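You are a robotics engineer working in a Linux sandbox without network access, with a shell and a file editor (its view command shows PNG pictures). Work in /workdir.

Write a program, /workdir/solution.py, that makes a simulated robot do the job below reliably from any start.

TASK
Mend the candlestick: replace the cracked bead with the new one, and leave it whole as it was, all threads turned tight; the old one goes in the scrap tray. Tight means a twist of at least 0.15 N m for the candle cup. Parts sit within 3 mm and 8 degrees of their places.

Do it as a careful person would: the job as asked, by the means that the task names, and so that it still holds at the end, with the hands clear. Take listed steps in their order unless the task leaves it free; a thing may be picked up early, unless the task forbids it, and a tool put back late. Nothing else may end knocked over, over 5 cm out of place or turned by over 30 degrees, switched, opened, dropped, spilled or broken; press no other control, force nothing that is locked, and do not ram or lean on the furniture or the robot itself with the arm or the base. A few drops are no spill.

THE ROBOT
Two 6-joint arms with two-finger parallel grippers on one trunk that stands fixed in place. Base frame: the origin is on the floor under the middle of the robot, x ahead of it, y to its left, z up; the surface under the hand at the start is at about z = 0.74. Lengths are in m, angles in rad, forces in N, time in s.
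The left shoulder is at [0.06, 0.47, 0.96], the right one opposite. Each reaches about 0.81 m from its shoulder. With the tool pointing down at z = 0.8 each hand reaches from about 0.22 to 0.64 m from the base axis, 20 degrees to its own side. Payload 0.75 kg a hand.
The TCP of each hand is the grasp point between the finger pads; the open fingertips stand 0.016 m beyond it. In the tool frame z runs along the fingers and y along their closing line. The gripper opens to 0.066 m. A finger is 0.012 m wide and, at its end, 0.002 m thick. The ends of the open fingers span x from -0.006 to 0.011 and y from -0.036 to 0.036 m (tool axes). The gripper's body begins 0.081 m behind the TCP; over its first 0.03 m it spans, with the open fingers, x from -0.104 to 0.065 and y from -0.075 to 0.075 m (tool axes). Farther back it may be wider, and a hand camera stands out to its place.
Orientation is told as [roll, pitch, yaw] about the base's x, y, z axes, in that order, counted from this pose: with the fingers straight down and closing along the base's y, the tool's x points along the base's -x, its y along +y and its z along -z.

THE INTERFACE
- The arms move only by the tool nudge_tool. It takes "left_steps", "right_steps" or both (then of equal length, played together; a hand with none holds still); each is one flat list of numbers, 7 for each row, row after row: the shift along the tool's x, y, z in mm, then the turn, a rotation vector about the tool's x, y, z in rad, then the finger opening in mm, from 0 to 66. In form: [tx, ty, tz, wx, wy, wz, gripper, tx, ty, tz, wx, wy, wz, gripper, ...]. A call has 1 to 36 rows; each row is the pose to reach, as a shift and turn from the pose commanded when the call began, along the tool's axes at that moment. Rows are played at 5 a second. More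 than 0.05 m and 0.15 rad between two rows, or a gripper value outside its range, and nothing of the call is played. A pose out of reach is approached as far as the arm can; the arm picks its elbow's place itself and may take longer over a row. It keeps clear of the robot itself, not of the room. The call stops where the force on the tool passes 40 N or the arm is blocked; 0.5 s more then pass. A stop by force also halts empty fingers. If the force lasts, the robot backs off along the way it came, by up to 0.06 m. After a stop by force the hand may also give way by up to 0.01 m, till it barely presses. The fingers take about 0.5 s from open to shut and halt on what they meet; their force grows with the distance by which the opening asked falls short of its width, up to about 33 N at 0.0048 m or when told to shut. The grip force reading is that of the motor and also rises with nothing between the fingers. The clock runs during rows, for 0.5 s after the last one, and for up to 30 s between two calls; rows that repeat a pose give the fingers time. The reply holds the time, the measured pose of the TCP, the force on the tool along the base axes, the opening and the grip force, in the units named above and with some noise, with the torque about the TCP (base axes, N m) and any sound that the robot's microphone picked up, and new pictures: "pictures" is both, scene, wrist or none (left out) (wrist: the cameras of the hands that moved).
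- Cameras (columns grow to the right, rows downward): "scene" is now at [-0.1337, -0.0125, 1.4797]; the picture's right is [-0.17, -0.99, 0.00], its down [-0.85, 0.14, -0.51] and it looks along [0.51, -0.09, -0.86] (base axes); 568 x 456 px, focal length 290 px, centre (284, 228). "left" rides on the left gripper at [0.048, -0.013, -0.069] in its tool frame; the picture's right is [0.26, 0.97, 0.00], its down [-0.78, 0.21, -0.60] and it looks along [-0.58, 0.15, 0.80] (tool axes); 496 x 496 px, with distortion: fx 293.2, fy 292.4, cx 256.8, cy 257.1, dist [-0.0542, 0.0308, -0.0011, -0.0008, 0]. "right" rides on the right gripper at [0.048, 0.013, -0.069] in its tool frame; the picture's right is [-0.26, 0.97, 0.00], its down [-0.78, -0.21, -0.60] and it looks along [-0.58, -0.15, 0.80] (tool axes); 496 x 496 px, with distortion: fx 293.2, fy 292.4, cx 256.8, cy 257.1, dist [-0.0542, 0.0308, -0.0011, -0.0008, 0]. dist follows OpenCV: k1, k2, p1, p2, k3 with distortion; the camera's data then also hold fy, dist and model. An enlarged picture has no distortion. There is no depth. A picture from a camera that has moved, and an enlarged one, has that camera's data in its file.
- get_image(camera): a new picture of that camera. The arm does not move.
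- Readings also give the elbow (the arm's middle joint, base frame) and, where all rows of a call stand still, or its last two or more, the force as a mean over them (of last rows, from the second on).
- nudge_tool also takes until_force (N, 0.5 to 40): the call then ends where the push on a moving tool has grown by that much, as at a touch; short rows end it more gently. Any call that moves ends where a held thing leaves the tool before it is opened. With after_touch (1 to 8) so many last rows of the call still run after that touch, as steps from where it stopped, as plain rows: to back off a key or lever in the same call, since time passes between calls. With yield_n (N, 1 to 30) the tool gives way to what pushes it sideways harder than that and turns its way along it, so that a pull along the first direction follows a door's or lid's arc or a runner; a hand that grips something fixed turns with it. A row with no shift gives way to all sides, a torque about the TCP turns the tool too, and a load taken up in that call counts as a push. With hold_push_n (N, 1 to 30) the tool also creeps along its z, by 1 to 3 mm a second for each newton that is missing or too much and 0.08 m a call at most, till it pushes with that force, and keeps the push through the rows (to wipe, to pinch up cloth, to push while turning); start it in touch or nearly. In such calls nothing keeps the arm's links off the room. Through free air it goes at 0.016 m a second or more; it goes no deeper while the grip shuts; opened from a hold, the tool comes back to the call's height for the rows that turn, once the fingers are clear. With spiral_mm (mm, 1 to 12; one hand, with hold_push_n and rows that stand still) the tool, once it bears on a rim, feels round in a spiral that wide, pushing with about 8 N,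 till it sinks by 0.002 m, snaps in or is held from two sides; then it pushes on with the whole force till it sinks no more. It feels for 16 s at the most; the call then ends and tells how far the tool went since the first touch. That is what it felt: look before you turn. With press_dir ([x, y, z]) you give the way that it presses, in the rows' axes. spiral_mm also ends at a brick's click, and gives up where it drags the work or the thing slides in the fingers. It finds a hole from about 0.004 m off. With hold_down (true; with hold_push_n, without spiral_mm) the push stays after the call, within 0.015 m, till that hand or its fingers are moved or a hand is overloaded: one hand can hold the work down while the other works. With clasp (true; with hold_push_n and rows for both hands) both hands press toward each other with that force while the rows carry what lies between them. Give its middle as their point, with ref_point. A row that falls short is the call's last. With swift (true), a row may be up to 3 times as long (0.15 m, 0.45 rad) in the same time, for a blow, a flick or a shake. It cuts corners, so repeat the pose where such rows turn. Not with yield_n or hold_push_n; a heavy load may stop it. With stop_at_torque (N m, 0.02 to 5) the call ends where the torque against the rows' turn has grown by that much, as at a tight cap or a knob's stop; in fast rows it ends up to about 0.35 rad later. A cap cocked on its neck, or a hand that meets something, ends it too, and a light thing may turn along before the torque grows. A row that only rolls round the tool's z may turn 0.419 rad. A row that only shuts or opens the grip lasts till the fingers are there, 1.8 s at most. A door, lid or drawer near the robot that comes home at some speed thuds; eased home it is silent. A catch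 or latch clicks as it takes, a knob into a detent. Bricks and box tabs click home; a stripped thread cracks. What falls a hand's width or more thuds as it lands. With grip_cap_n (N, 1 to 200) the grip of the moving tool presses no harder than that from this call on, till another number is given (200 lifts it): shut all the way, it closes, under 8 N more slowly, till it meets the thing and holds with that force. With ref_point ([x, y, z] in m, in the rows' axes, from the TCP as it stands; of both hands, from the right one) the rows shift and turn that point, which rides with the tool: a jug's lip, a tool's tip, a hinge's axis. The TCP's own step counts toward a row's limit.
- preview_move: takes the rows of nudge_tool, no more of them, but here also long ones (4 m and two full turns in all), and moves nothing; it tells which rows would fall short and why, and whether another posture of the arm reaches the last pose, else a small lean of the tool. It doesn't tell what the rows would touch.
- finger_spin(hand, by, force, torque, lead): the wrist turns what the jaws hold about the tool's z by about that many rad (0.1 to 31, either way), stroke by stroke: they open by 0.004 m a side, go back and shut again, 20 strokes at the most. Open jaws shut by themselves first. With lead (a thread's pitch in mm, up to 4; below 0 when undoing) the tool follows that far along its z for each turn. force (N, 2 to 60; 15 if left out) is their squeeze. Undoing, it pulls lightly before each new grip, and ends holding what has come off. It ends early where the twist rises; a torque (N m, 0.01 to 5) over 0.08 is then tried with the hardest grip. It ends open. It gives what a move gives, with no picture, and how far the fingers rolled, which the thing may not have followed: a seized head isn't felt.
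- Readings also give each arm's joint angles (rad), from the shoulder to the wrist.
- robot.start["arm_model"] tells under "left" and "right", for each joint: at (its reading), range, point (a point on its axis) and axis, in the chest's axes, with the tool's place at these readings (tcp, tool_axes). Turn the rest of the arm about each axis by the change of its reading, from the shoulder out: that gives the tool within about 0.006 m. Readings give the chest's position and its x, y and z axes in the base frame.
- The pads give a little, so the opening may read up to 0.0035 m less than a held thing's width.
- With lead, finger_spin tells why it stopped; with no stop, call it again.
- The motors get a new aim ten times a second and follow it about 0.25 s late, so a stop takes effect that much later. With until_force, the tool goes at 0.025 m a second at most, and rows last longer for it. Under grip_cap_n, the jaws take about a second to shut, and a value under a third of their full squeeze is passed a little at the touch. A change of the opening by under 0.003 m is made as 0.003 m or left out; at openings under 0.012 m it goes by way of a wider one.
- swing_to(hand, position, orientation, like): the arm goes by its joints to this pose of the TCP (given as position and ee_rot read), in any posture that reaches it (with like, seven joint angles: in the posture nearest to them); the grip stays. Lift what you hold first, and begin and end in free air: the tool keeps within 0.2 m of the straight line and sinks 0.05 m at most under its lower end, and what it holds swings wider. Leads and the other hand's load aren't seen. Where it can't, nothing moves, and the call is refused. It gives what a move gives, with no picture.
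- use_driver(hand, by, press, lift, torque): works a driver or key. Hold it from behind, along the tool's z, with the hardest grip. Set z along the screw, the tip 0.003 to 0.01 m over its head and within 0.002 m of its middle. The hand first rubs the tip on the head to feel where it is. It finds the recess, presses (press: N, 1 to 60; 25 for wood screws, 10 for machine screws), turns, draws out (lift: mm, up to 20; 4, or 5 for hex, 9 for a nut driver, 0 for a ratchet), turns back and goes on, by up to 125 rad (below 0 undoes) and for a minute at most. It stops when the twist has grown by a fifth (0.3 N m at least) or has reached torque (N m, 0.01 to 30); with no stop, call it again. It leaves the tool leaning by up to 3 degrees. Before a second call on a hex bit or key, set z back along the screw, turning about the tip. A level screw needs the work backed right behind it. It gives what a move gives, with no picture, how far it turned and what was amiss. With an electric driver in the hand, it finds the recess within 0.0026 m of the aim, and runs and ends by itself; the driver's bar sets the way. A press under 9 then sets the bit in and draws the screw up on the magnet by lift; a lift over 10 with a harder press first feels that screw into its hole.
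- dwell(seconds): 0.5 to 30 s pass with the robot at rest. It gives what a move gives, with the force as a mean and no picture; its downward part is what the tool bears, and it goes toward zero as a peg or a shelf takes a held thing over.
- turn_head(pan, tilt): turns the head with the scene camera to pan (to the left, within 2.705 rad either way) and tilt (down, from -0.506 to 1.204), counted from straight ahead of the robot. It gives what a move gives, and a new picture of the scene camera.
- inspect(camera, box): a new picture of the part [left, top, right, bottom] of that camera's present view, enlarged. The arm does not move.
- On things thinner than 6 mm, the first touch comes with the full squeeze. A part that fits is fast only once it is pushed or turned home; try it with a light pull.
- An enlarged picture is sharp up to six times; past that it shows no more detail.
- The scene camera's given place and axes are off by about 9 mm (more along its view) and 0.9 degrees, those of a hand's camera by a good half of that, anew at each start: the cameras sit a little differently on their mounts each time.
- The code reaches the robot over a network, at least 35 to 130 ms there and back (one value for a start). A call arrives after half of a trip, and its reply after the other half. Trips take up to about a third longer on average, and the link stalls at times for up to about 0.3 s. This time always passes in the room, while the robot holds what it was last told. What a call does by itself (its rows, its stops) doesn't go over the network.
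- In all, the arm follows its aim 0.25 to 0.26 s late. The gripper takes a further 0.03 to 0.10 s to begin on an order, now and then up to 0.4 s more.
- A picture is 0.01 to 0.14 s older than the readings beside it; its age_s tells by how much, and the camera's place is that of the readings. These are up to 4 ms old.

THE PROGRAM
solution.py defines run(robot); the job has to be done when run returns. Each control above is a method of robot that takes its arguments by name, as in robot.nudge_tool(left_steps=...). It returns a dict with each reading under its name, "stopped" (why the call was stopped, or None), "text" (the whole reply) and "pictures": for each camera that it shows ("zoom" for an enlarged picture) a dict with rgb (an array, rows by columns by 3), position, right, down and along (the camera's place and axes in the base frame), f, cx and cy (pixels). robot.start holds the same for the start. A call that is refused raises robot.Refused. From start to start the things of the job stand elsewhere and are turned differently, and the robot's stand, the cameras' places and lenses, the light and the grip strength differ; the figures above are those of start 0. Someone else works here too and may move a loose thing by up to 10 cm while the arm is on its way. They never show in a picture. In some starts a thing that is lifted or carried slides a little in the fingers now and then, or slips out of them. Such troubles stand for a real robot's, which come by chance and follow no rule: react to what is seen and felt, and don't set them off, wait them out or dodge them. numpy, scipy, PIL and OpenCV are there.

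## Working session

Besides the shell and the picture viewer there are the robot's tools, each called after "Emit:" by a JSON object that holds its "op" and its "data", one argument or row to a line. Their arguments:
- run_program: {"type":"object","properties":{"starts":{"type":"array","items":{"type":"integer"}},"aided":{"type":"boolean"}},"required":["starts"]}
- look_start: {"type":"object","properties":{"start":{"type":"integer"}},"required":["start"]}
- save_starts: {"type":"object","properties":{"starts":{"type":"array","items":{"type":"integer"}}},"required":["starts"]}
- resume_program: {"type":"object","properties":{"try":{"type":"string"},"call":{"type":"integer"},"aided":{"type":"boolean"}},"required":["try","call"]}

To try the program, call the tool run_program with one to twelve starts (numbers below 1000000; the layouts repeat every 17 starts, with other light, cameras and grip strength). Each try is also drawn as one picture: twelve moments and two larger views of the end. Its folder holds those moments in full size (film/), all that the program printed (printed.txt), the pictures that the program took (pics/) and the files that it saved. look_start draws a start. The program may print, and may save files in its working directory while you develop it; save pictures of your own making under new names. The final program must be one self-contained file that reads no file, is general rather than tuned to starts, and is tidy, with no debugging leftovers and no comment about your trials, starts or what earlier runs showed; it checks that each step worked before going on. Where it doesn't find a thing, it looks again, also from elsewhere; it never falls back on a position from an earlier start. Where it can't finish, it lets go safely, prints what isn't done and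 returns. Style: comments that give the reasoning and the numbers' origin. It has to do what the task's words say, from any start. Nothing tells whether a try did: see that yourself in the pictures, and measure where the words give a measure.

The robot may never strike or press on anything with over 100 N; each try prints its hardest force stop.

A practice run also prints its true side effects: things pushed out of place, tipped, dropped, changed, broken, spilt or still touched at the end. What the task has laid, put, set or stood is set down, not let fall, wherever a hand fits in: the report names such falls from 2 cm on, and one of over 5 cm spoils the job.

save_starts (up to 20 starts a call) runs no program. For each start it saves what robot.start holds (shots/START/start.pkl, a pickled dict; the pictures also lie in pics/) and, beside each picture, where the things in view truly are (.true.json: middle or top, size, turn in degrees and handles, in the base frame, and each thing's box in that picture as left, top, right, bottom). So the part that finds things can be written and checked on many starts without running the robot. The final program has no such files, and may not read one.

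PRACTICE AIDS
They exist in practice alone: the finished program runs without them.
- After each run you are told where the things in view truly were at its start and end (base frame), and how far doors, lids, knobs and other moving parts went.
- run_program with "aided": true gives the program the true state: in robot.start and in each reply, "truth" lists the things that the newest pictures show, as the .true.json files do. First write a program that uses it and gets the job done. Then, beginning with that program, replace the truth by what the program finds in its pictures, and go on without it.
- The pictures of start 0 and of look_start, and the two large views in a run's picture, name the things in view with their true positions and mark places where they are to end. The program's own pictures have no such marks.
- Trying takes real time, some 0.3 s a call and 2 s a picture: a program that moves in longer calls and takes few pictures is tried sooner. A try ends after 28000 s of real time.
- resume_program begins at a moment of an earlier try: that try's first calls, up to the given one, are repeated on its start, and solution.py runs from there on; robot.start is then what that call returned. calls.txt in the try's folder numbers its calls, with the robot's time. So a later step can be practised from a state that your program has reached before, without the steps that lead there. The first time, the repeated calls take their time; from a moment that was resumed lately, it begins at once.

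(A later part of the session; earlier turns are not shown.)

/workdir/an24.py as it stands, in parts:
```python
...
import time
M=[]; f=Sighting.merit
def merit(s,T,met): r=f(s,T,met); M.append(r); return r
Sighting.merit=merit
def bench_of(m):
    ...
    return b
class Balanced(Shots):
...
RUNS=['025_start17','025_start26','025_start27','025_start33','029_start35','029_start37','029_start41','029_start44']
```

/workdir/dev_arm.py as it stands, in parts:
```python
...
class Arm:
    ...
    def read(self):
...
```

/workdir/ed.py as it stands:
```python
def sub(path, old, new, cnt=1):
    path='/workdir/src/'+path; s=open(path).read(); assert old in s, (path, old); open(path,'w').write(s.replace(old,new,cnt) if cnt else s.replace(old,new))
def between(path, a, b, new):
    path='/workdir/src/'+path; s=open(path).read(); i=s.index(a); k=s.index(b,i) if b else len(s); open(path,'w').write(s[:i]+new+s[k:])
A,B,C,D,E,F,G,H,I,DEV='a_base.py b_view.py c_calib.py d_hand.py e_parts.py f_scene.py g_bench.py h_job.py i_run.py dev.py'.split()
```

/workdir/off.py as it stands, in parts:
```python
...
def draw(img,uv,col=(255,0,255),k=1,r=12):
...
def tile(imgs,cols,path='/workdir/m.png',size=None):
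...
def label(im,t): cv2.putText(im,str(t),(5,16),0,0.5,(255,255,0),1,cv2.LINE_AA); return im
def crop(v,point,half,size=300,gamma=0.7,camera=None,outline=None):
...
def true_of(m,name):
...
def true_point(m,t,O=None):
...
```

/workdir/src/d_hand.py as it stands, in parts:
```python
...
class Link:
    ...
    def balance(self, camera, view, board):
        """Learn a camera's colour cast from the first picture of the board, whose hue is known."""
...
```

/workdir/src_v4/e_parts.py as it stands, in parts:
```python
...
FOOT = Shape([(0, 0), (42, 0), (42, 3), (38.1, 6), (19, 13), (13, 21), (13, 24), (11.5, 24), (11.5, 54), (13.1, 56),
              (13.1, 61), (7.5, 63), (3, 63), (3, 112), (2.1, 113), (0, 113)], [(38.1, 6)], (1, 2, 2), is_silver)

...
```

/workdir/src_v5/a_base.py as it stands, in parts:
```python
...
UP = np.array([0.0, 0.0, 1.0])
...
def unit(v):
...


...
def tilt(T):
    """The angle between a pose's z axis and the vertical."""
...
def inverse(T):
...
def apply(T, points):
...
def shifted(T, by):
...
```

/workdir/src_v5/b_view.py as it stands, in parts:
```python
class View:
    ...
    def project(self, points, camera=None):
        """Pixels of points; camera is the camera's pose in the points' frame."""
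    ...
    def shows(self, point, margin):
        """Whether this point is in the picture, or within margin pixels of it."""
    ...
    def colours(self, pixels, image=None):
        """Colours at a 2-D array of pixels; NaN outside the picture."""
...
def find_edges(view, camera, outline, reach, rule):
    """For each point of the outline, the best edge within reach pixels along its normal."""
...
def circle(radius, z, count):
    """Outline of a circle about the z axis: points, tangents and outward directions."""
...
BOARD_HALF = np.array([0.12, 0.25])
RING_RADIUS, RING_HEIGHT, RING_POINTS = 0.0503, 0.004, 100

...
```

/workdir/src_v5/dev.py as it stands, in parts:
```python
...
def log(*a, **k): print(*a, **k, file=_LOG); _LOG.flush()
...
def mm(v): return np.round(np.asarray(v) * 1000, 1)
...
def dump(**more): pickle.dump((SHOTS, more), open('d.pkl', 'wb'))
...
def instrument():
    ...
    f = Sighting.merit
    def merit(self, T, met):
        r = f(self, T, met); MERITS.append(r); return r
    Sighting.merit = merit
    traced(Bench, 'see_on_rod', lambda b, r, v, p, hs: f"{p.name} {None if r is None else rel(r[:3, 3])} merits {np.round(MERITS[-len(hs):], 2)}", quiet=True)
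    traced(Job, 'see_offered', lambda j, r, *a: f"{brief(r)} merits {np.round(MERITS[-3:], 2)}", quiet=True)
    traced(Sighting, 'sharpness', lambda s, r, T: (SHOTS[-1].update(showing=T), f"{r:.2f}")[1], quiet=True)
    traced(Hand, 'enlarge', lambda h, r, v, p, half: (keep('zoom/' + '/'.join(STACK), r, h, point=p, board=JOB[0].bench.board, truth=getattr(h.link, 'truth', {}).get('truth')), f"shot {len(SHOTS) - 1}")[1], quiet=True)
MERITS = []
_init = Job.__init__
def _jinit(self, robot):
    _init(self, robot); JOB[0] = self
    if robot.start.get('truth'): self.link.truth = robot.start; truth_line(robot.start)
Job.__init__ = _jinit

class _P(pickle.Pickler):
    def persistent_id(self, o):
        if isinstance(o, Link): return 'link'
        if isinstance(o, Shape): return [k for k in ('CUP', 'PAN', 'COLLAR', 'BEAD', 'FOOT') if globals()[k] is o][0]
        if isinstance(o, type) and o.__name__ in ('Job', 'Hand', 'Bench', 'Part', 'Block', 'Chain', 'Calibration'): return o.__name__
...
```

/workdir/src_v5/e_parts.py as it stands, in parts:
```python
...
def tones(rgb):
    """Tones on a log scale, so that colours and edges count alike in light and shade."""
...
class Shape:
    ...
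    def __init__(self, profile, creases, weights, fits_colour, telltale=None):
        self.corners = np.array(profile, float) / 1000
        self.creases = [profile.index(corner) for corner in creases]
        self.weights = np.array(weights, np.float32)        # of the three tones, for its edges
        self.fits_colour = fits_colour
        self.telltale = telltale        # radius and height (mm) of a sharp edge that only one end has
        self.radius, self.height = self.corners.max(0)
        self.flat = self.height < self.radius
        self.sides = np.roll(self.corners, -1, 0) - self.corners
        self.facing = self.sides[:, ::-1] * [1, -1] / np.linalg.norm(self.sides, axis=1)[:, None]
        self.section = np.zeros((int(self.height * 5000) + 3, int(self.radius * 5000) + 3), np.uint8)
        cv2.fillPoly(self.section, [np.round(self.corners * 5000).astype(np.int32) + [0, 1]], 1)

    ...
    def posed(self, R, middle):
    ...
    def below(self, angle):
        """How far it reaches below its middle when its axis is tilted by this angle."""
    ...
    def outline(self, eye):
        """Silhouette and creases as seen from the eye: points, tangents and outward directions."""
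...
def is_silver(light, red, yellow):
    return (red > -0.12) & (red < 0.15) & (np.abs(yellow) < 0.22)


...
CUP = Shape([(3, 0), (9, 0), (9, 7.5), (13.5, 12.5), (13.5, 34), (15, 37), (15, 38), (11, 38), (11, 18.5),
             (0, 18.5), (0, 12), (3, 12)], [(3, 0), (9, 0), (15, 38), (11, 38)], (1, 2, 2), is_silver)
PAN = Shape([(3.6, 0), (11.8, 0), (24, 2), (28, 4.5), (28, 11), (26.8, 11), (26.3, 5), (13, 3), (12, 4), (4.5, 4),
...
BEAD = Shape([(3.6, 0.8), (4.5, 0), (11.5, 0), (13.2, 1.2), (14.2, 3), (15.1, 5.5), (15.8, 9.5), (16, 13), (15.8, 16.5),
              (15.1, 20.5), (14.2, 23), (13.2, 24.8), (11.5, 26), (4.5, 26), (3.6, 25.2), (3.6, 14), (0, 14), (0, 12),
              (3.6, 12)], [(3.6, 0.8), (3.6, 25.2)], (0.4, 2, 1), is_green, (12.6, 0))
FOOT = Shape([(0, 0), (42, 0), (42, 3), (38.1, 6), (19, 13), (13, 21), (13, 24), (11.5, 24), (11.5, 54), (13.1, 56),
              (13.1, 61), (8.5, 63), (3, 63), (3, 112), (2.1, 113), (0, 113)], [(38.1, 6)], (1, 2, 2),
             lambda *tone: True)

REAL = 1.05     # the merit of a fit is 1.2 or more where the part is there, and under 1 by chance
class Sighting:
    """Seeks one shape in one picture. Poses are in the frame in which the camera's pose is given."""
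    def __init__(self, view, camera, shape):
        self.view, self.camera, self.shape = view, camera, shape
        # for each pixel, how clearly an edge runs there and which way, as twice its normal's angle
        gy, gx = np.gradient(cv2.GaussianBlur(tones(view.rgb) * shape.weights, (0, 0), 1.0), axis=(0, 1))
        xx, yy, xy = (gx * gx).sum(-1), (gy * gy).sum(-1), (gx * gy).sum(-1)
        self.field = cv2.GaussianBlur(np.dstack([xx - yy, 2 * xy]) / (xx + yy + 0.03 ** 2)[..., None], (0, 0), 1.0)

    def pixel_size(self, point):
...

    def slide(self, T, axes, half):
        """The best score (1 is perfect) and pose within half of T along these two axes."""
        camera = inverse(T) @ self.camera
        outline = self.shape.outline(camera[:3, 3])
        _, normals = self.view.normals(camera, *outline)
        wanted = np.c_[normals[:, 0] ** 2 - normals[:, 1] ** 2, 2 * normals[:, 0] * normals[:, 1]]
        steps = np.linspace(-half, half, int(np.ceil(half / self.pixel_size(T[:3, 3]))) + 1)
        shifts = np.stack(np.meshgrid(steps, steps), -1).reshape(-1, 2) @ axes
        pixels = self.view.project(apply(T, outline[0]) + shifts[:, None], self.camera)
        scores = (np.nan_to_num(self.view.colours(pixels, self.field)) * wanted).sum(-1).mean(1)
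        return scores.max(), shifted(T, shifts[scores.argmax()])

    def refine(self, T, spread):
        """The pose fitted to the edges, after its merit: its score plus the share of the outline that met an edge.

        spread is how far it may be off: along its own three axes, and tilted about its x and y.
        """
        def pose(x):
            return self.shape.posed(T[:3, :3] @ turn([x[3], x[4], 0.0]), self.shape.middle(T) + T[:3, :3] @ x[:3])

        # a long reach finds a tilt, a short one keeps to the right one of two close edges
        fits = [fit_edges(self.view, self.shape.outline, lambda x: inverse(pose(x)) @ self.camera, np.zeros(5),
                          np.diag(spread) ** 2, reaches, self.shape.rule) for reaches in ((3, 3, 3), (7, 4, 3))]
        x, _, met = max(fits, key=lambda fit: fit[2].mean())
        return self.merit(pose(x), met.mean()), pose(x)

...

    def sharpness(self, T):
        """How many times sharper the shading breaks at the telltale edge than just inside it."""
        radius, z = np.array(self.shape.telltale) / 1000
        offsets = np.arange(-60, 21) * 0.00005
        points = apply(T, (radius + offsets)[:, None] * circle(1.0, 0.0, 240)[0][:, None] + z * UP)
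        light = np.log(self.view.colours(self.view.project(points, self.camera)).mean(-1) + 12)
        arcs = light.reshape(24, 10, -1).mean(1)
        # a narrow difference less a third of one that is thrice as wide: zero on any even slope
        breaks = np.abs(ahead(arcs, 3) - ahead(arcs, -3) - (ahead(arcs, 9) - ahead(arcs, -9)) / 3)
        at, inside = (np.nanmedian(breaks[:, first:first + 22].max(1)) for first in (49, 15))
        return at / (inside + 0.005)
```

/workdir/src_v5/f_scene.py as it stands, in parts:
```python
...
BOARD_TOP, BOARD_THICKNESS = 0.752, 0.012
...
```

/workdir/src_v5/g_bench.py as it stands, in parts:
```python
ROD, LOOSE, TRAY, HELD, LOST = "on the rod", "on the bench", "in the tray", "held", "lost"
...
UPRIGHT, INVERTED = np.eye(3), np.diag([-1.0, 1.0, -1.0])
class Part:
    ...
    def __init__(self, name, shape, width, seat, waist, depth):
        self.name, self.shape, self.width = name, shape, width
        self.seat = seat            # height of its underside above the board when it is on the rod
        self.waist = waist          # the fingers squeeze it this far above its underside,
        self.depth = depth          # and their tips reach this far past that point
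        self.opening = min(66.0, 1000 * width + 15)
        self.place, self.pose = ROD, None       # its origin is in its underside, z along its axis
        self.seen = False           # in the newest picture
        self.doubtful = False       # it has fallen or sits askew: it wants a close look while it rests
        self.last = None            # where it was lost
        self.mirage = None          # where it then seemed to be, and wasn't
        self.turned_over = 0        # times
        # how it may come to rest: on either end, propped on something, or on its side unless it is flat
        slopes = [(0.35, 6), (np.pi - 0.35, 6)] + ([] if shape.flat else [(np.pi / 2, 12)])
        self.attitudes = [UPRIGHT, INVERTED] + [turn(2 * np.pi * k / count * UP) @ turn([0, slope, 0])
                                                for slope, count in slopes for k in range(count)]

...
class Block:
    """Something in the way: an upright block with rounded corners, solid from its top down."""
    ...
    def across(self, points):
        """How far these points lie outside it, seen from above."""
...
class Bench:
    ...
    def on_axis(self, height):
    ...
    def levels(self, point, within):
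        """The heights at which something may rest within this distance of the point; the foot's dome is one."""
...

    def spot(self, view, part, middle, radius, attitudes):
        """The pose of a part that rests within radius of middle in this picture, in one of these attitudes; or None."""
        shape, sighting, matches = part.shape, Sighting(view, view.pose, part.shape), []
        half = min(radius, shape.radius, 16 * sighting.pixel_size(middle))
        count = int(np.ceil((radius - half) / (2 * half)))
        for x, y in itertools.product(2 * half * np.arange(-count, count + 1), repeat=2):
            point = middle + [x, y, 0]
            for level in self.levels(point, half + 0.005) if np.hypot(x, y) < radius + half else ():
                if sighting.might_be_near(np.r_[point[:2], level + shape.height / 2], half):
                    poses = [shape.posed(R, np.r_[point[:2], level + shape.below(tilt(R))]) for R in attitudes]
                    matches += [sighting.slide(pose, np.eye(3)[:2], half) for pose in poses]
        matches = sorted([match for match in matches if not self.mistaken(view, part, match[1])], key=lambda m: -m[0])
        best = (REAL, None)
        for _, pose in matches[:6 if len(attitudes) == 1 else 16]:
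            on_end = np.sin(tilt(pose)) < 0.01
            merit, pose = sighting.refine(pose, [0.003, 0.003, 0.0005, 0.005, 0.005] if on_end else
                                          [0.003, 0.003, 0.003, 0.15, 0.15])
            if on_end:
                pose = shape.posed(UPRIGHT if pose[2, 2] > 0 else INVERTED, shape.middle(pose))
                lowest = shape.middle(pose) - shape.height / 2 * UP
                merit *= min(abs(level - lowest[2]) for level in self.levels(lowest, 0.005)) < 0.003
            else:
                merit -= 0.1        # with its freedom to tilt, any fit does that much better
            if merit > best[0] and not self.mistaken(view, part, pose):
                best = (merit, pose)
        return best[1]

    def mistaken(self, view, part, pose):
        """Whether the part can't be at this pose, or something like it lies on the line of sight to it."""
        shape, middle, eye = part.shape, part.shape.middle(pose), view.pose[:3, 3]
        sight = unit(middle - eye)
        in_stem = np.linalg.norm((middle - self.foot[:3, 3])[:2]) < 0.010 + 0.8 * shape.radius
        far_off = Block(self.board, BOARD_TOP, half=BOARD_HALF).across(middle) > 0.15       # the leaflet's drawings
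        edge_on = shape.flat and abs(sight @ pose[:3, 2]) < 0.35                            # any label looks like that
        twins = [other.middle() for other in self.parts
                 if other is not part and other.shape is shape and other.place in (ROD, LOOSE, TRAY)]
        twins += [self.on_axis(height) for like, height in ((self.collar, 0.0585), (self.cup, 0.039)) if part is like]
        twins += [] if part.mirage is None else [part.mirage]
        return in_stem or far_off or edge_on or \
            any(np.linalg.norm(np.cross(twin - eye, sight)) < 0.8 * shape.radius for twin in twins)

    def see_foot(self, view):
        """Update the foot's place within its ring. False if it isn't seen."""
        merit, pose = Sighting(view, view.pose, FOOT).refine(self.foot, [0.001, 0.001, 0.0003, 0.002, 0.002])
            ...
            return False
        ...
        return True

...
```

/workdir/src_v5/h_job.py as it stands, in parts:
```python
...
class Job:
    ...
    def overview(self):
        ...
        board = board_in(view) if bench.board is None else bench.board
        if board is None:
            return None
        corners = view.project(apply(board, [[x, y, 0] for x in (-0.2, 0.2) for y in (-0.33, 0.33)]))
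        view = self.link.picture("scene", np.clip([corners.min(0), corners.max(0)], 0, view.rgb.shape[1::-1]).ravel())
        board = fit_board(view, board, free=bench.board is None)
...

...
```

```bash
cd /workdir; grep -n "RING_RADIUS, RING_HEIGHT" src/*.py | head -3; cp t.py t2.py; cat > t.py <<'EOF'
exec(open('/workdir/ed.py').read())
import glob,os
f=[os.path.basename(p) for p in glob.glob('/workdir/src/*.py') if 'RING_RADIUS, RING_HEIGHT, RING_POINTS' in open(p).read()][0]
sub(f,'''RING_RADIUS, RING_HEIGHT, RING_POINTS''','''BOARD_HUE = np.array([0.953, 1.051, 0.996], np.float32)     # red, green and blue over their mean
RING_RADIUS, RING_HEIGHT, RING_POINTS''')
sub(H,'''        if board is None:
            return None
        corners''','''        if board is None:
            return None
        self.link.balance("scene", view, board)
        corners''')
sub(E,'[(3, 0), (9, 0), (15, 38), (11, 38)], (1, 2, 2), is_silver)','[(3, 0), (9, 0), (9, 7.5), (13.5, 12.5), (15, 38), (11, 38)],\n            (1, 2, 2), is_silver)')
EOF
python3 t.py; python3 t2.py
```

```text
src/b_view.py:161:RING_RADIUS, RING_HEIGHT, RING_POINTS = 0.0503, 0.004, 100
src/b_view.py:166:    points, tangents, out = circle(RING_RADIUS, RING_HEIGHT, RING_POINTS)
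025_start17 {'right': array([0.97, 1.  , 1.03], dtype=float32), 'left': array([0.89, 1.02, 1.11], dtype=float32), 'scene': array([0.97, 1.  , 1.03], dtype=float32)}
025_start26 {'right': array([0.98, 1.01, 1.01], dtype=float32), 'left': array([0.99, 1.02, 0.99], dtype=float32), 'scene': array([0.98, 1.  , 1.02], dtype=float32)}
025_start27 {'right': array([1.02, 1.  , 0.99], dtype=float32), 'left': array([0.99, 1.01, 1.01], dtype=float32), 'scene': array([0.99, 1.01, 1.  ], dtype=float32)}
025_start33 {'right': array([0.99, 1.  , 1.01], dtype=float32), 'left': array([1.09, 0.99, 0.94], dtype=float32), 'scene': array([0.98, 1.  , 1.02], dtype=float32)}
029_start35 {'right': array([1.01, 1.01, 0.98], dtype=float32), 'left': array([1.03, 1.  , 0.97], dtype=float32), 'scene': array([1.  , 1.01, 1.  ], dtype=float32)}
029_start37 {'right': array([1.  , 1.01, 0.99], dtype=float32), 'left': array([1.08, 0.98, 0.95], dtype=float32), 'scene': array([0.99, 1.01, 1.01], dtype=float32)}
029_start41 {'right': array([1.02, 1.01, 0.97], dtype=float32), 'left': array([1.01, 1.01, 0.98], dtype=float32), 'scene': array([0.99, 1.01, 1.  ], dtype=float32)}
029_start44 {'right': array([0.98, 0.99, 1.04], dtype=float32), 'left': array([1.  , 1.01, 0.99], dtype=float32), 'scene': array([1.03, 1.  , 0.98], dtype=float32)}
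('candle cup', 'on the rod') 137 share [0.58 0.67 0.87 0.94] light [4.19 4.28 5.23] red [-0.01 -0.01  0.02  0.04] yel [-0.03 -0.02  0.02  0.05] [('44', 14), ('27', 11), ('44', 12), ('27', 93)]
('candle cup', 'held') 37 share [0.38 0.44 0.59 0.69] light [3.98 4.02 4.99] red [-0.01 -0.01  0.01  0.01] yel [-0.03 -0.03  0.01  0.01] [('33', 62), ('27', 18), ('33', 18), ('27', 19)]
('drip pan', 'on the rod') 64 share [0.   0.2  0.59 0.64] light [2.92 3.3  4.92] red [-0.    0.    0.06  0.08] yel [-0.01 -0.    0.1   0.15] [('37', 104), ('37', 98), ('37', 19), ('17', 18)]
('candle cup', 'on the bench') 89 share [0.   0.   0.35 0.66] light [3.05 3.22 5.48] red [-0.05 -0.03  0.08  0.11] yel [-0.02 -0.01  0.12  0.17] [('41', 53), ('27', 29), ('41', 98), ('27', 28)]
('drip pan', 'held') 36 share [0.56 0.6  0.69 0.74] light [4.43 4.48 5.24] red [-0.01 -0.01  0.01  0.02] yel [-0.02 -0.01  0.03  0.04] [('26', 60), ('26', 59), ('35', 82), ('35', 83)]
('drip pan', 'on the bench') 92 share [0.   0.13 0.71 0.8 ] light [3.12 3.79 5.22] red [-0.01 -0.01  0.04  0.09] yel [-0.02 -0.01  0.09  0.61] [('37', 54), ('37', 52), ('37', 32), ('35', 67)]
```

```bash
cd /workdir; cat > t.py <<'EOF'
exec(open('/workdir/ed.py').read())
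sub(E,'''    return (red > -0.12) & (red < 0.15) & (np.abs(yellow) < 0.22)''','''    """Grey to within 0.03, unlike the board (redness -0.085), and lighter than the fingers."""
    return (red > -0.04) & (red < 0.13) & (np.abs(yellow) < 0.16) & (light > 4.1)''')
sub(E,'''[(38.1, 6)], (1, 2, 2),
             lambda *tone: True)''','''[(38.1, 6)], (1, 2, 2), is_silver)''')
sub(E,'''        gy, gx = np.gradient(cv2.GaussianBlur(tones(view.rgb) * shape.weights, (0, 0), 1.0), axis=(0, 1))
''','''        gy, gx = np.gradient(smooth * shape.weights, axis=(0, 1))
''')
sub(E,'''        # for each pixel, how clearly''','''        smooth = cv2.GaussianBlur(tones(view.rgb), (0, 0), 1.0)
        self.coloured = shape.fits_colour(*np.moveaxis(smooth, -1, 0)).astype(np.uint8)
        # for each pixel, how clearly''')
between(E,'    def merit(self','    def sharpness','''    def merit(self, T, met):
        surface = apply(T, self.shape.surface(apply(inverse(T), self.camera[:3, 3])))
        return self.slide(T, np.eye(3)[:2], 0.0)[0] + met if self.colour_share(surface) > 0.2 else 0.0

    def colour_share(self, points):
        """The share of these points at which the shape's colour shows."""
        return np.nan_to_num(self.view.colours(self.view.project(points, self.camera)[None], self.coloured)).mean()

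    def stands_out(self, T):
        """The share of its area that has its colour, less that share in an equal area around it."""
        middle = self.view.project(self.shape.middle(T), self.camera)
        hull = cv2.convexHull(np.float32(self.view.project(apply(T, self.shape.rims), self.camera) - middle))
        inner, outer = (cv2.fillConvexPoly(np.zeros_like(self.coloured), np.int32(middle + scale * hull), 1)
                        for scale in (1, np.sqrt(2)))
        return (2 * np.count_nonzero(inner & self.coloured) - np.count_nonzero(outer & self.coloured)) \\
            / (cv2.contourArea(hull) + 1)

''')
sub(E,'''        self.flat = self.height < self.radius
''','''        self.flat = self.height < self.radius
        self.rims = np.vstack([circle(radius, z, 16)[0] for radius, z in self.corners])
''')
sub(E,'''self.coloured = shape.fits_colour(*np.moveaxis(smooth, -1, 0)).astype(np.uint8)''','''self.coloured = shape.fits_colour(*np.moveaxis(smooth, -1, 0))''')
sub(E,'''[None], self.coloured)).mean()''','''[None], self.coloured)).mean()''')
EOF
python3 t.py; grep -n "colours(" src/*.py | head -20
```

```text
src/b_view.py:33:    def colours(self, pixels, image=None):
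src/b_view.py:90:    profile = sum(view.colours(line + k * beside) for k in (-1, 0, 1)) / 3
src/c_calib.py:88:        return np.nan_to_num(view.colours(pixels + shifts, image))
src/d_hand.py:36:            colours = view.colours(view.project(apply(board, grid[:, :, 0]))).reshape(-1, 3)
src/e_parts.py:151:        scores = (np.nan_to_num(self.view.colours(pixels, self.field)) * wanted).sum(-1).mean(1)
src/e_parts.py:174:        return np.nan_to_num(self.view.colours(self.view.project(points, self.camera)[None], self.coloured)).mean()
src/e_parts.py:190:        light = np.log(self.view.colours(self.view.project(points, self.camera)).mean(-1) + 12)
src/f_scene.py:15:    plan = np.nan_to_num(view.colours(view.project(middle + np.dstack([grid, 0 * grid[..., 0]])), kind))
```

```bash
cd /workdir; cat > t.py <<'EOF'
exec(open('/workdir/ed.py').read())
sub(E,'''self.coloured = shape.fits_colour(*np.moveaxis(smooth, -1, 0))''','''self.coloured = np.float32(shape.fits_colour(*np.moveaxis(smooth, -1, 0)))''')
between(E,'        inner, outer = (cv2.fillConvexPoly','    def sharpness','''        inner, outer = (cv2.fillConvexPoly(np.zeros_like(self.coloured), np.int32(middle + scale * hull), 1)
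                        for scale in (1, np.sqrt(2)))
        return ((2 * inner - outer) * self.coloured).sum() / (cv2.contourArea(hull) + 1)

''')
EOF
python3 t.py; cat > t.py <<'EOF'
exec(open('/workdir/an24.py').read())
import collections
R=collections.defaultdict(list)
for run in RUNS:
    S=Balanced(run)
    for k,m in enumerate(S.S):
        if 'parts' not in m: continue
        v=S[k]; b=bench_of(m)
        for p in b.parts:
            if p.place not in (LOOSE,TRAY): continue
            T=p.pose; t=true_of(m,p.name)
            if not t or np.linalg.norm(true_point(m,t,S.O)-p.shape.middle(T))>0.004 or not v.shows(p.shape.middle(T),-20): continue
            s=Sighting(v,v.pose,p.shape); mer,T2=s.refine(T,[0.003,0.003,0.0005,0.005,0.005])
            near=np.linalg.norm((m['tool'][:3,3]-p.middle())[:2])<0.04
            R[p.name,bool(near)].append((mer,s.stands_out(T),run[-2:],k))
pickle.dump(dict(R),open('reg.pkl','wb'))
for key,r in sorted(R.items()):
    a=np.array([x[:2] for x in r]); good=a[:,0]>1.05
    print(key,len(r),good.sum(),'merit',np.percentile(a[:,0],[0,10,50]).round(2),'stands (where merit ok)',np.percentile(a[good,1],[0,10,50]).round(2),'sum',np.percentile(a[good].sum(1),[0,10,50]).round(2), [(x[2],x[3],round(x[0],2),round(x[1],2)) for x in sorted(r,key=lambda x:x[0]+x[1])[:3]] if key[1] else '')
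EOF
python3 t.py | sed 's/np.float[0-9]*//g'
```

```text
('candle cup', False) 74 44 merit [0.  0.  1.2] stands (where merit ok) [0.06 0.13 0.33] sum [1.27 1.47 1.71] 
('candle cup', True) 21 20 merit [0.8  1.52 1.66] stands (where merit ok) [0.26 0.46 0.65] sum [1.8  1.98 2.33] [('35', 80, (0.8), (0.46)), ('35', 86, (1.54), (0.26)), ('35', 79, (1.5), (0.46))]
('cracked bead', False) 75 32 merit [0.  0.  0.8] stands (where merit ok) [0.38 0.42 0.5 ] sum [1.51 1.74 2.12] 
('cracked bead', True) 25 25 merit [1.51 1.56 1.65] stands (where merit ok) [0.73 0.75 0.87] sum [2.28 2.37 2.52] [('26', 38, (1.51), (0.76)), ('33', 38, (1.56), (0.73)), ('41', 52, (1.6), (0.75))]
('drip pan', False) 84 53 merit [0.   0.   1.25] stands (where merit ok) [0.51 0.61 0.8 ] sum [1.71 1.82 2.19] 
('drip pan', True) 14 14 merit [1.28 1.39 1.5 ] stands (where merit ok) [0.67 0.84 0.9 ] sum [2.07 2.25 2.36] [('37', 90, (1.4), (0.67)), ('27', 77, (1.28), (0.95)), ('26', 56, (1.39), (0.91))]
('new bead', False) 193 110 merit [0.   0.   1.35] stands (where merit ok) [0.42 0.67 0.9 ] sum [1.57 1.95 2.66] 
('new bead', True) 11 10 merit [0.51 1.6  1.67] stands (where merit ok) [0.78 0.84 0.89] sum [2.4  2.46 2.54] [('33', 39, (0.51), (0.76)), ('35', 43, (1.62), (0.78)), ('44', 52, (1.63), (0.84))]
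('upper collar', False) 56 23 merit [0. 0. 0.] stands (where merit ok) [0.35 0.45 0.82] sum [1.58 1.97 2.4 ] 
('upper collar', True) 20 20 merit [1.34 1.43 1.56] stands (where merit ok) [0.51 0.74 0.94] sum [2.26 2.35 2.47] [('35', 53, (1.75), (0.51)), ('26', 49, (1.34), (0.94)), ('35', 72, (1.39), (0.96))]
```

```bash
cd /workdir; cat > t.py <<'EOF'
exec(open('/workdir/ed.py').read())
between(G,'    def spot(self','    def see_foot','''    def spot(self, view, part, middle, radius, attitudes):
        """The pose of a part that rests within radius of middle in this picture, in one of these attitudes; or None."""
        shape, sighting, matches = part.shape, Sighting(view, view.pose, part.shape), []
        half = min(radius, shape.radius, 16 * sighting.pixel_size(middle))
        count = int(np.ceil((radius - half) / (2 * half)))
        square = np.array([[x, y, shape.height / 2] for x, y in itertools.product(np.linspace(-half, half, 7), repeat=2)])
        for x, y in itertools.product(2 * half * np.arange(-count, count + 1), repeat=2):
            for level in self.levels(middle + [x, y, 0], half + 0.005) if np.hypot(x, y) < radius + half else ():
                point = np.array([middle[0] + x, middle[1] + y, level])
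                if sighting.colour_share(point + square) > 0.1:
                    poses = [shape.posed(R, point + shape.below(tilt(R)) * UP) for R in attitudes]
                    matches += [sighting.slide(pose, np.eye(3)[:2], half) for pose in poses]
        matches = [(score + sighting.stands_out(pose) / 2, pose) for score, pose in matches
                   if not self.mistaken(view, part, pose)]
        best = (REAL, None)
        for _, pose in sorted(matches, key=lambda match: -match[0])[:6 if len(attitudes) == 1 else 16]:
            if np.sin(tilt(pose)) < 0.01:
                merit, pose = sighting.refine(pose, [0.003, 0.003, 0.0005, 0.005, 0.005])
                pose = shape.posed(UPRIGHT if pose[2, 2] > 0 else INVERTED, shape.middle(pose))
                lowest = shape.middle(pose) - shape.height / 2 * UP
                merit *= min(abs(level - lowest[2]) for level in self.levels(lowest, 0.005)) < 0.003
            else:
                for _ in range(2):
                    merit, pose = sighting.refine(pose, [0.003, 0.003, 0.003, 0.15, 0.15])
                merit -= 0.1        # with its freedom to tilt, any fit does that much better
            # edges alone also fit on the shiny foot, where the colour goes on all round
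            merit += sighting.stands_out(pose) / 2 - 0.25
            if merit > best[0] and not self.mistaken(view, part, pose):
                best = (merit, pose)
        return best[1]

    def mistaken(self, view, part, pose):
        """Whether the part can't be at this pose, or something like it lies on the line of sight to it."""
        shape, middle, eye = part.shape, part.shape.middle(pose), view.pose[:3, 3]
        sight = unit(middle - eye)
        in_stem = np.linalg.norm((middle - self.foot[:3, 3])[:2]) < 0.010 + 0.8 * shape.radius
        far_off = Block(self.board, BOARD_TOP, half=BOARD_HALF).across(middle) > 0.15       # the leaflet's drawings
        edge_on = shape.flat and abs(sight @ pose[:3, 2]) < 0.35                            # any label looks like that
        twins = [other.middle() for other in self.parts if other is not part and other.place != LOST
                 and other.shape.fits_colour is shape.fits_colour and other.shape.radius >= shape.radius]
        twins += [self.on_axis(height) for like, height in ((self.collar, 0.0585), (self.cup, 0.039)) if part is like]
        return in_stem or far_off or edge_on or \\
            any(np.linalg.norm(np.cross(twin - eye, sight)) < 0.8 * shape.radius for twin in twins + part.mirages)

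''')
sub(G,"self.mirage = None          # where it then seemed to be, and wasn't","self.mirages = []           # where it then seemed to be, and wasn't")
EOF
python3 t.py; cat > an25.py <<'EOF'
exec(open('/workdir/an24.py').read())
def axis_true(m,t):
    # only for lying parts: unknown mapping, so report tilt alone
    return t.get('tilt')
jobs=[('029_start37','candle cup',(99,100,102,104,106,108,109,111)),('029_start44','candle cup',(18,19,21,23,25,27,29,31,34,35,41,42,45))]
for run,name,ks in jobs[int(sys.argv[1]):int(sys.argv[1])+1]:
    S=Balanced(run)
    for k in ks:
        v=S[k]; m=v.meta
        if 'parts' not in m: continue
        b=bench_of(m); p=[q for q in b.parts if q.name==name][0]; t=true_of(m,name); mid=true_point(m,t,S.O)
        if m['part']: h=[q for q in b.parts if q.name==m['part']][0]; h.pose=m['tool']@m['held']
        p.place=LOST; t0=time.time(); M.clear()
        r=b.spot(v,p,b.board[:3,3]+[-.02,-.04,0],0.15,p.attitudes)
        print(run[-2:],k,'in view' if v.shows(mid,0) else 'out',None if r is None else (mm(p.shape.middle(r)-mid),np.round(r[:3,2],2),round(float(Sighting(v,v.pose,p.shape).stands_out(r)),2)),np.round(sorted(M)[::-1][:3],2),f'{time.time()-t0:.0f}s',flush=True)
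EOF
(python3 an25.py 0 > d1.txt &  python3 an25.py 1 > d2.txt; wait); cat d1.txt d2.txt | sed 's/array//g'
```

```text
37 99 in view (([-1. ,  0.5,  1.8]), ([ 0.81,  0.59, -0.07]), 0.79) [1.19 1.18 1.07] 9s
37 100 in view None [1.02 0.94 0.79] 6s
37 102 in view None [0.92 0.89 0.86] 9s
37 104 in view None [0.69 0.69 0.65] 3s
37 106 in view None [1.02 1.02 1.01] 5s
37 108 in view (([ 0.2, -0.2,  1.7]), ([0.8 , 0.6 , 0.04]), 0.83) [1.2  1.19 0.9 ] 10s
37 109 in view (([-0.8, -0.1,  3.1]), ([ 0.8 ,  0.6 , -0.04]), 0.84) [1.16 1.15 1.07] 10s
37 111 in view None [1.19 1.18 1.16] 7s
44 18 in view (([-0.3,  0.2, -1.7]), ([ 0.32, -0.95, -0.01]), 0.75) [1.23 1.22 0.98] 5s
44 19 in view (([-0.9, -0.7,  3. ]), ([ 0.31, -0.95, -0.03]), 0.88) [1.28 1.03 0.83] 9s
44 21 in view None [0.86 0.85 0.81] 9s
44 23 in view (([-1.3,  0.1, -3.5]), ([ 0.3 , -0.95, -0.09]), 0.87) [1.22 1.21 1.11] 7s
44 25 in view None [0.98 0.97 0.94] 7s
44 27 in view None [0.94 0.94 0.87] 8s
44 29 in view None [1.09 0.98 0.89] 8s
44 31 out None [0.87 0.81 0.81] 9s
44 34 in view (([-0.3, -2. , -2. ]), ([ 0.29, -0.96,  0.01]), 0.85) [1.03 1.01 1.01] 6s
44 35 in view (([-0.5, -1.9,  1.3]), ([ 0.29, -0.95,  0.06]), 0.87) [1.38 1.37 1.37] 9s
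44 41 in view None [0.97 0.94 0.89] 7s
44 42 in view (([-0.2, -0.6, -0.6]), ([ 0.3 , -0.95, -0.02]), 0.85) [1.24 1.24 0.97] 8s
44 45 out None [0.91 0.86 0.83] 5s
```

```bash
cd /workdir; cat > t.py <<'EOF'
exec(open('/workdir/an24.py').read())
ims=[]
for run,ks,ax in (('029_start37',(99,100,102,106,108,111),(.8,.6,0)),('029_start44',(19,21,25,27,29,34,35,41,42),(.3,-.95,0))):
    S=Balanced(run)
    for k in ks:
        v=S[k]; m=v.meta; mid=true_point(m,true_of(m,'candle cup'),S.O)
        z=unit(ax); x=unit(np.cross(UP,z)); T=CUP.posed(np.c_[x,np.cross(z,x),z],mid)
        s=Sighting(v,v.pose,CUP); sc,T=s.slide(T,np.eye(3)[:2],0.003)
        mer,T=s.refine(T,[.002,.002,.002,.05,.05])
        cam=inverse(T)@v.pose; out=CUP.outline(cam[:3,3]); found,px,n=find_edges(v,cam,out,3,CUP.rule); p0=v.project(out[0],cam)
        ok=found&(np.abs(((px-p0)*n).sum(1))<1)
        im=crop(v,mid,0.032,300); c=v.project(mid); kk=150/(0.032/np.linalg.norm(mid-v.pose[:3,3])*v.focal[0])
        draw(im,(p0[ok]-c)*kk+150,(0,255,0),r=20); draw(im,(p0[~ok]-c)*kk+150,(255,0,0),r=20)
        ims.append(label(im,f"{run[-2:]} {k} m{mer:.2f} s{s.slide(T,np.eye(3)[:2],0.)[0]:.2f} o{s.stands_out(T):.2f}"))
tile(ims,5)
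EOF
python3 t.py
```

```text
(no output)
```

View /workdir/m.png

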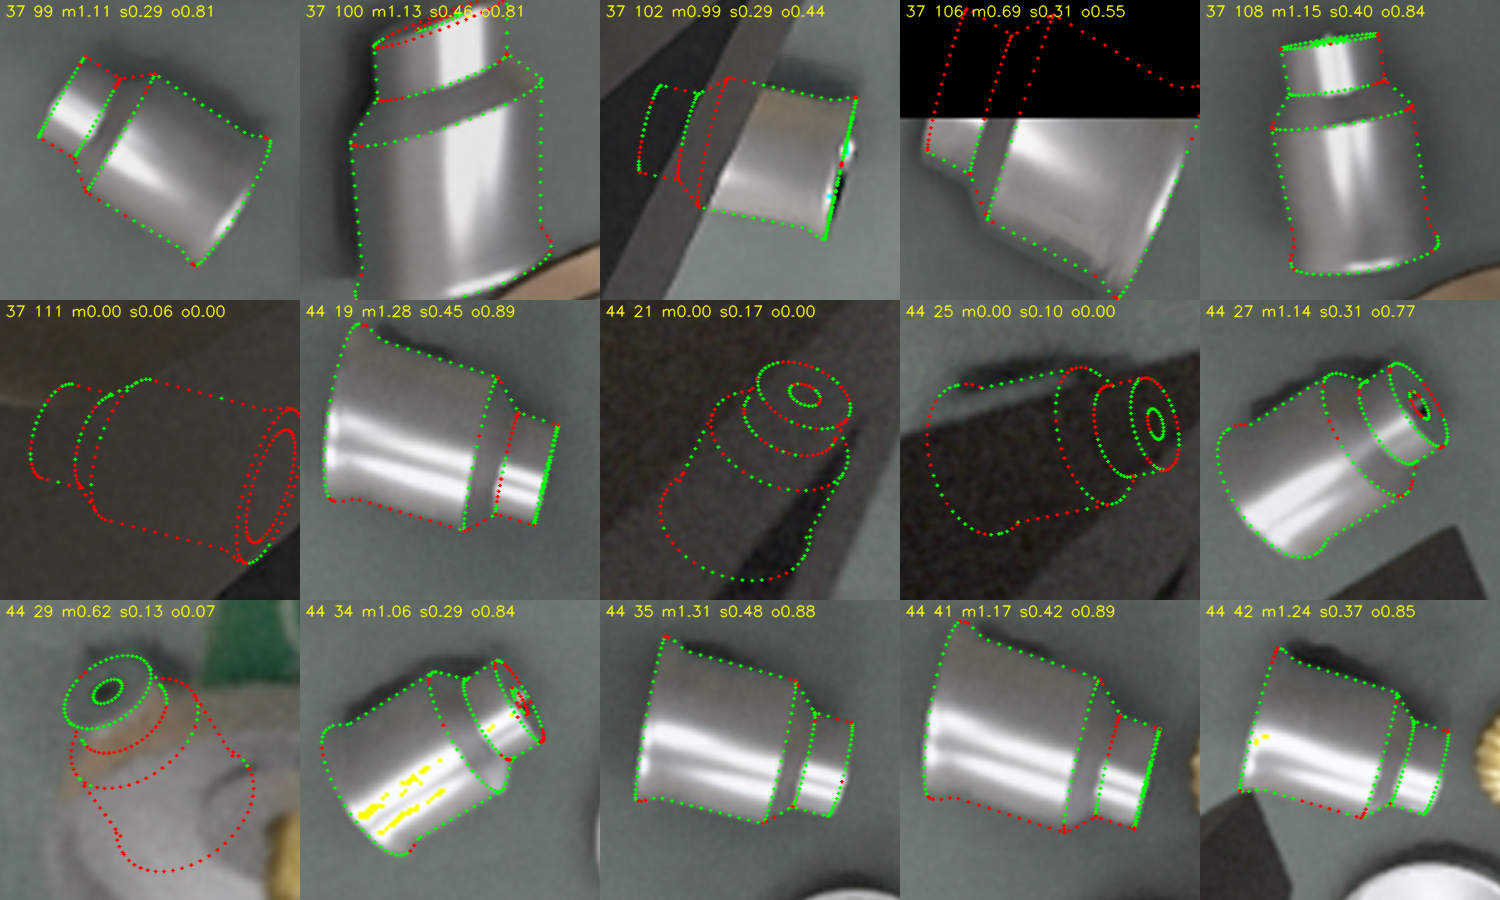

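```bash
cd /workdir; cat > t.py <<'EOF'
exec(open('/workdir/ed.py').read())
sub(E,'(9, 7.5)','(9, 8.2)',0)
sub(G,'[(np.pi / 2, 12)]','[(np.pi / 2, 20)]')
sub(G,'merit += sighting.stands_out(pose) / 2 - 0.25','merit += 0.6 * (sighting.stands_out(pose) - 0.4)')
EOF
python3 t.py; (python3 an25.py 0 > d1.txt &  python3 an25.py 1 > d2.txt; wait); cat d1.txt d2.txt | sed 's/array//g'
cat > t.py <<'EOF'
exec(open('/workdir/an24.py').read())
def face(v,T):
    pts=np.array([circle(r,0.026 if T[2,2]>0 else 0,72)[0] for r in np.arange(0.0055,0.0106,0.001)])
    if T[2,2]<0: pts=pts[:,::-1]
    l=np.log(v.colours(v.project(apply(T,pts)))[...,1]+12); l-=l.mean(1)[:,None]
    return l/np.linalg.norm(l), l.std()
def like(a,b): return np.fft.irfft((np.fft.rfft(a)*np.conj(np.fft.rfft(b))).sum(0)).max()
F=[]
for run in RUNS:
    S=Balanced(run)
    for k,m in enumerate(S.S):
        v=S[k] if m.get('truth') else None
        if v is None: continue
        t=true_of(m,'new bead')
        if not t or t['tilt'] not in (0,180): continue
        mid=true_point(m,t,S.O)
        if not v.shows(mid,-40) or np.linalg.norm(mid-v.pose[:3,3])/v.focal[0]>0.00056 or mid[2]>0.775: continue
        s=Sighting(v,v.pose,BEAD); _,T=s.slide(BEAD.posed(UPRIGHT,mid),np.eye(3)[:2],.004); mer,T=s.refine(T,[.002,.002,.0005,.005,.005])
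        if mer<1.4: continue
        f,sd=face(v,T); F.append((f"{run[-2:]}/{k}",t['tilt'],f,sd))
ref=[f for f in F if f[0]=='37/58'][0]; ref2=[f for f in F if f[0]=='37/73'][0]
for f in F: print(f[0],f[1],round(f[3],2),round(like(ref[2],f[2]),2),round(like(ref2[2],f[2]),2))
EOF
python3 t.py | paste - - -
```

```text
37 99 in view None [1.04 1.03 1.03] 12s
37 100 in view (([ 1.4, -0.4,  0.2]), ([0.82, 0.55, 0.13]), 0.81) [1.14 1.13 0.79] 7s
37 102 in view None [1.04 1.01 0.84] 12s
37 104 in view None [1.1  1.1  0.76] 3s
37 106 in view None [1.03 1.02 1.01] 6s
37 108 in view (([-0.2, -0.1,  3.2]), ([0.8 , 0.6 , 0.08]), 0.83) [1.21 1.21 0.89] 13s
37 109 in view (([-0.6, -0.3,  2.3]), ([ 0.81,  0.59, -0.03]), 0.84) [1.25 1.2  1.01] 12s
37 111 in view (([39.5, 99. ,  8.1]), ([0.88, 0.47, 0.01]), 0.46) [1.12 1.11 0.97] 9s
44 18 in view (([-0.4,  0. , -0.5]), ([ 0.32, -0.95, -0.01]), 0.75) [1.21 1.21 1.21] 6s
44 19 in view (([-0.9, -0.7,  2.8]), ([ 0.32, -0.95, -0.02]), 0.88) [1.32 1.32 1.31] 12s
44 21 in view None [1.03 1.01 0.82] 11s
44 23 in view (([-1.1,  0.1, -2.3]), ([ 0.3 , -0.95, -0.09]), 0.86) [1.25 1.25 1.25] 9s
44 25 in view None [0.97 0.96 0.96] 9s
44 27 in view (([-0.1, -1.5, -0.8]), ([ 0.31, -0.95,  0.01]), 0.78) [1.15 1.14 0.84] 11s
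44 29 in view None [1.08 1.03 1.01] 8s
44 31 out None [0.79 0.79 0.74] 12s
44 34 in view (([-1.7, -0.8,  1.6]), ([ 0.3 , -0.95,  0.01]), 0.82) [1.07 1.06 0.88] 8s
44 35 in view (([-0.8, -1. ,  1.7]), ([ 0.31, -0.95, -0.03]), 0.87) [1.37 1.37 1.35] 11s
44 41 in view (([-1. , -0.6,  3.1]), ([ 0.31, -0.95, -0.01]), 0.88) [1.23 1.23 0.89] 8s
44 42 in view (([-0.6, -0.5,  0.2]), ([ 0.31, -0.95, -0.03]), 0.84) [1.25 1.25 1.08] 10s
44 45 out None [0.81 0.78 0.77] 6sTraceback (most recent call last):
  File "/workdir/t.py", line 18, in <module>
    s=Sighting(v,v.pose,BEAD); _,T=s.slide(BEAD.posed(UPRIGHT,mid),np.eye(3)[:2],.004); mer,T=s.refine(T,[.002,.002,.0005,.005,.005])
                                                                                              ~~~~~~~~^^^^^^^^^^^^^^^^^^^^^^^^^^^^^^^
  File "/workdir/src/e_parts.py", line 166, in refine
    return self.merit(pose(x), met.mean()), pose(x)
           ~~~~~~~~~~^^^^^^^^^^^^^^^^^^^^^
  File "<string>", line 4, in merit
TypeError: 'numpy.ndarray' object is not callable
```

```bash
cd /workdir; sed -i 's/^M=\[\]; f=Sighting.merit/M=[]; _f=Sighting.merit/; s/r=f(s,T,met)/r=_f(s,T,met)/' an24.py; python3 t.py | paste - - - ; cat > t2.py <<'EOF'
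exec(open('/workdir/an24.py').read())
r0=Sighting.refine
def rf(s,T,sp):
    m,T2=r0(s,T,sp); print('  ',mm(s.shape.middle(T)-mid),np.round(T[:3,2],2),round(float(s.slide(T,np.eye(3)[:2],0.)[0]),2),round(float(s.stands_out(T)),2),'->',round(m,2),mm(s.shape.middle(T2)-mid),np.round(T2[:3,2],2),round(float(s.stands_out(T2)),2)) if N[0]%2==0 or np.sin(tilt(T))<.01 else 0; N[0]+=np.sin(tilt(T))>.01; return m,T2
Sighting.refine=rf; N=[0]
S=Balanced('029_start37'); v=S[99]; m=v.meta; b=bench_of(m); p=b.cup; mid=true_point(m,true_of(m,p.name),S.O); p.place=LOST
b.spot(v,p,b.board[:3,3]+[-.02,-.04,0],0.15,p.attitudes)
EOF
python3 t2.py
```

```text
26/41 0 0.2 0.91 0.39	26/42 0 0.31 0.69 0.44	27/37 0 0.18 0.88 0.4
27/38 0 0.14 0.52 0.29	33/39 0 0.16 0.56 0.59	33/40 0 0.19 0.85 0.41
35/43 0 0.21 0.85 0.36	35/44 0 0.17 0.56 0.42	37/57 0 0.21 0.99 0.41
37/58 0 0.2 1.0 0.43	37/59 0 0.19 0.86 0.38	37/60 0 0.18 0.74 0.45
37/70 180 0.23 0.36 0.73	37/72 180 0.21 0.42 0.98	37/73 180 0.22 0.43 1.0
37/101 180 0.23 0.36 0.75	37/103 180 0.21 0.55 0.82	37/105 180 0.23 0.51 0.7
44/51 0 0.17 0.86 0.44	44/52 0 0.13 0.55 0.29	
   [-0.3  6.7  6.9] [-0.17  0.3   0.94] 0.42 0.64 -> 0.81 [-0.9  6.3  8.2] [-0.17  0.36  0.92] 0.62
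   [-2. 10.  5.] [0. 0. 1.] 0.38 0.57 -> 0.79 [-1.8  9.8  5. ] [-0. -0.  1.] 0.57
   [-2.   3.3  1. ] [0.81 0.59 0.  ] 0.34 0.62 -> 0.96 [-3.2  4.6  2.2] [ 0.8   0.6  -0.01] 0.52
   [ 3.  11.6  6.9] [-0.34  0.    0.94] 0.37 0.53 -> 0.85 [1.9 9.6 4. ] [-0.28  0.08  0.96] 0.56
   [0.9 6.2 9. ] [ 0.34  0.   -0.94] 0.33 0.58 -> 0.74 [0.3 6.1 8.8] [ 0.36 -0.   -0.93] 0.56
   [28.6 98.2  1. ] [ 0.31 -0.95  0.  ] 0.37 0.25 -> 1.04 [30.6 97.3 -0.1] [ 0.33 -0.93  0.16] 0.26
   [18.4 90.  15. ] [ 0.34  0.   -0.94] 0.4 0.32 -> 0.73 [17.9 89.5 14.5] [ 0.37  0.02 -0.93] 0.31
   [25.4 96.6  7. ] [ 0.31 -0.95  0.  ] 0.33 0.29 -> 1.02 [28.4 96.7  2. ] [ 0.33 -0.93  0.16] 0.25
   [21.3 89.7  6.9] [-0.34  0.    0.94] 0.41 0.34 -> 0.72 [21.8 89.7  4.8] [-0.29 -0.03  0.96] 0.31
   [124.2  40.8   1. ] [-0. -1.  0.] 0.32 0.54 -> 0.77 [125.8  41.2   0.6] [ 0.02 -0.99  0.1 ] 0.45
   [28.6 96.6  7. ] [-0. -1.  0.] 0.41 0.31 -> 0.73 [29.5 96.3  6. ] [-0.11 -0.99  0.09] 0.29
   [-7.   6.7  6.9] [0.17 0.3  0.94] 0.3 0.54 -> 0.83 [-5.   6.4  8.4] [0.02 0.36 0.93] 0.58
   [33.3 44.9  7. ] [0.31 0.95 0.  ] 0.37 0.35 -> 0.88 [33.4 44.5  6.2] [0.28 0.95 0.09] 0.32
   [ 1.3 15.   6.9] [-0.17 -0.3   0.94] 0.33 0.46 -> 0.72 [ 2.8 14.1  7.8] [-0.28 -0.25  0.93] 0.46
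   [122.4  41.1   1. ] [-0. -1.  0.] 0.33 0.5 -> 0.79 [123.5  41.4  -0.3] [-0.02 -1.    0.05] 0.47
   [19.8 88.6  9. ] [ 0.34  0.   -0.94] 0.4 0.27 -> 0.71 [19.5 89.6  9.5] [ 0.38  0.03 -0.92] 0.3
```

```bash
cd /workdir; cat > t.py <<'EOF'
exec(open('/workdir/ed.py').read())
between(E,'    def slide(self','    def refine','''    def slide(self, T, axes, half):
        """The pose within half of T along these two axes that fits best, after the score of its edges (1 at most)."""
        camera = inverse(T) @ self.camera
        outline = self.shape.outline(camera[:3, 3])
        _, normals = self.view.normals(camera, *outline)
        wanted = np.c_[normals[:, 0] ** 2 - normals[:, 1] ** 2, 2 * normals[:, 0] * normals[:, 1]]
        steps = np.linspace(-half, half, int(np.ceil(half / self.pixel_size(T[:3, 3]))) + 1)
        shifts = np.stack(np.meshgrid(steps, steps), -1).reshape(-1, 2) @ axes
        pixels = self.view.project(apply(T, outline[0]) + shifts[:, None], self.camera)
        scores = (np.nan_to_num(self.view.colours(pixels, self.field)) * wanted).sum(-1).mean(1)
        # gleams and shadows make edges too, so the colour just inside the outline has a say
        inside = 0.85 * pixels + 0.15 * pixels.mean(1, keepdims=True)
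        best = np.argmax(scores + 0.7 * np.nan_to_num(self.view.colours(inside, self.coloured)).mean(1))
        return scores[best], shifted(T, shifts[best])

''')
sub(G,'score + sighting.stands_out(pose) / 2','score + sighting.stands_out(pose)')
EOF
python3 t.py; (python3 an25.py 0 > d1.txt &  python3 an25.py 1 > d2.txt; wait); cat d1.txt d2.txt | sed 's/array//g'
```

```text
37 99 in view (([-1. ,  0.4,  1.5]), ([ 0.81,  0.59, -0.06]), 0.79) [1.16 1.14 1.13] 14s
37 100 in view (([ 1.4, -0.4,  0.2]), ([0.82, 0.55, 0.13]), 0.82) [1.14 1.13 1.13] 9s
37 102 in view None [0.84 0.83 0.82] 14s
37 104 in view None [0.62 0.62 0.62] 4s
37 106 in view None [0.75 0.75 0.73] 7s
37 108 in view (([-0.2, -0.1,  3.2]), ([0.8 , 0.6 , 0.08]), 0.83) [1.22 1.21 1.21] 14s
37 109 in view (([-0.6, -0.2,  2.3]), ([ 0.81,  0.59, -0.04]), 0.84) [1.25 1.19 1.18] 14s
37 111 in view (([ 36.7, 104.5,  12.4]), ([-0.89, -0.46, -0.01]), 0.61) [1.12 1.11 1.1 ] 10s
44 18 in view (([-0.4,  0.3, -1.4]), ([ 0.31, -0.95,  0.01]), 0.75) [1.23 1.21 1.21] 8s
44 19 in view (([-0.8, -0.7,  2.7]), ([ 0.32, -0.95, -0.02]), 0.88) [1.32 1.32 1.32] 14s
44 21 in view None [0.82 0.81 0.81] 15s
44 23 in view (([-1.1,  0.1, -2.3]), ([ 0.3 , -0.95, -0.09]), 0.86) [1.25 1.25 1.25] 11s
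44 25 in view None [0.93 0.92 0.87] 11s
44 27 in view (([-0.1, -1.6, -0.9]), ([ 0.31, -0.95,  0.01]), 0.78) [1.14 1.13 0.73] 12s
44 29 in view None [0.89 0.88 0.84] 11s
44 31 out None [0.76 0.7  0.68] 14s
44 34 in view (([-1.7, -0.8,  1.6]), ([ 0.3 , -0.95,  0.01]), 0.82) [1.07 1.06 0.77] 10s
44 35 in view (([-0.8, -1. ,  1.7]), ([ 0.31, -0.95, -0.03]), 0.87) [1.37 1.37 1.36] 14s
44 41 in view (([-1. , -0.6,  3.1]), ([ 0.31, -0.95, -0.01]), 0.88) [1.23 1.22 1.21] 10s
44 42 in view (([-1.7, -1.6,  3.3]), ([ 0.28, -0.96,  0.03]), 0.84) [1.28 1.27 1.25] 11s
44 45 out None [0.81 0.78 0.77] 8s
```

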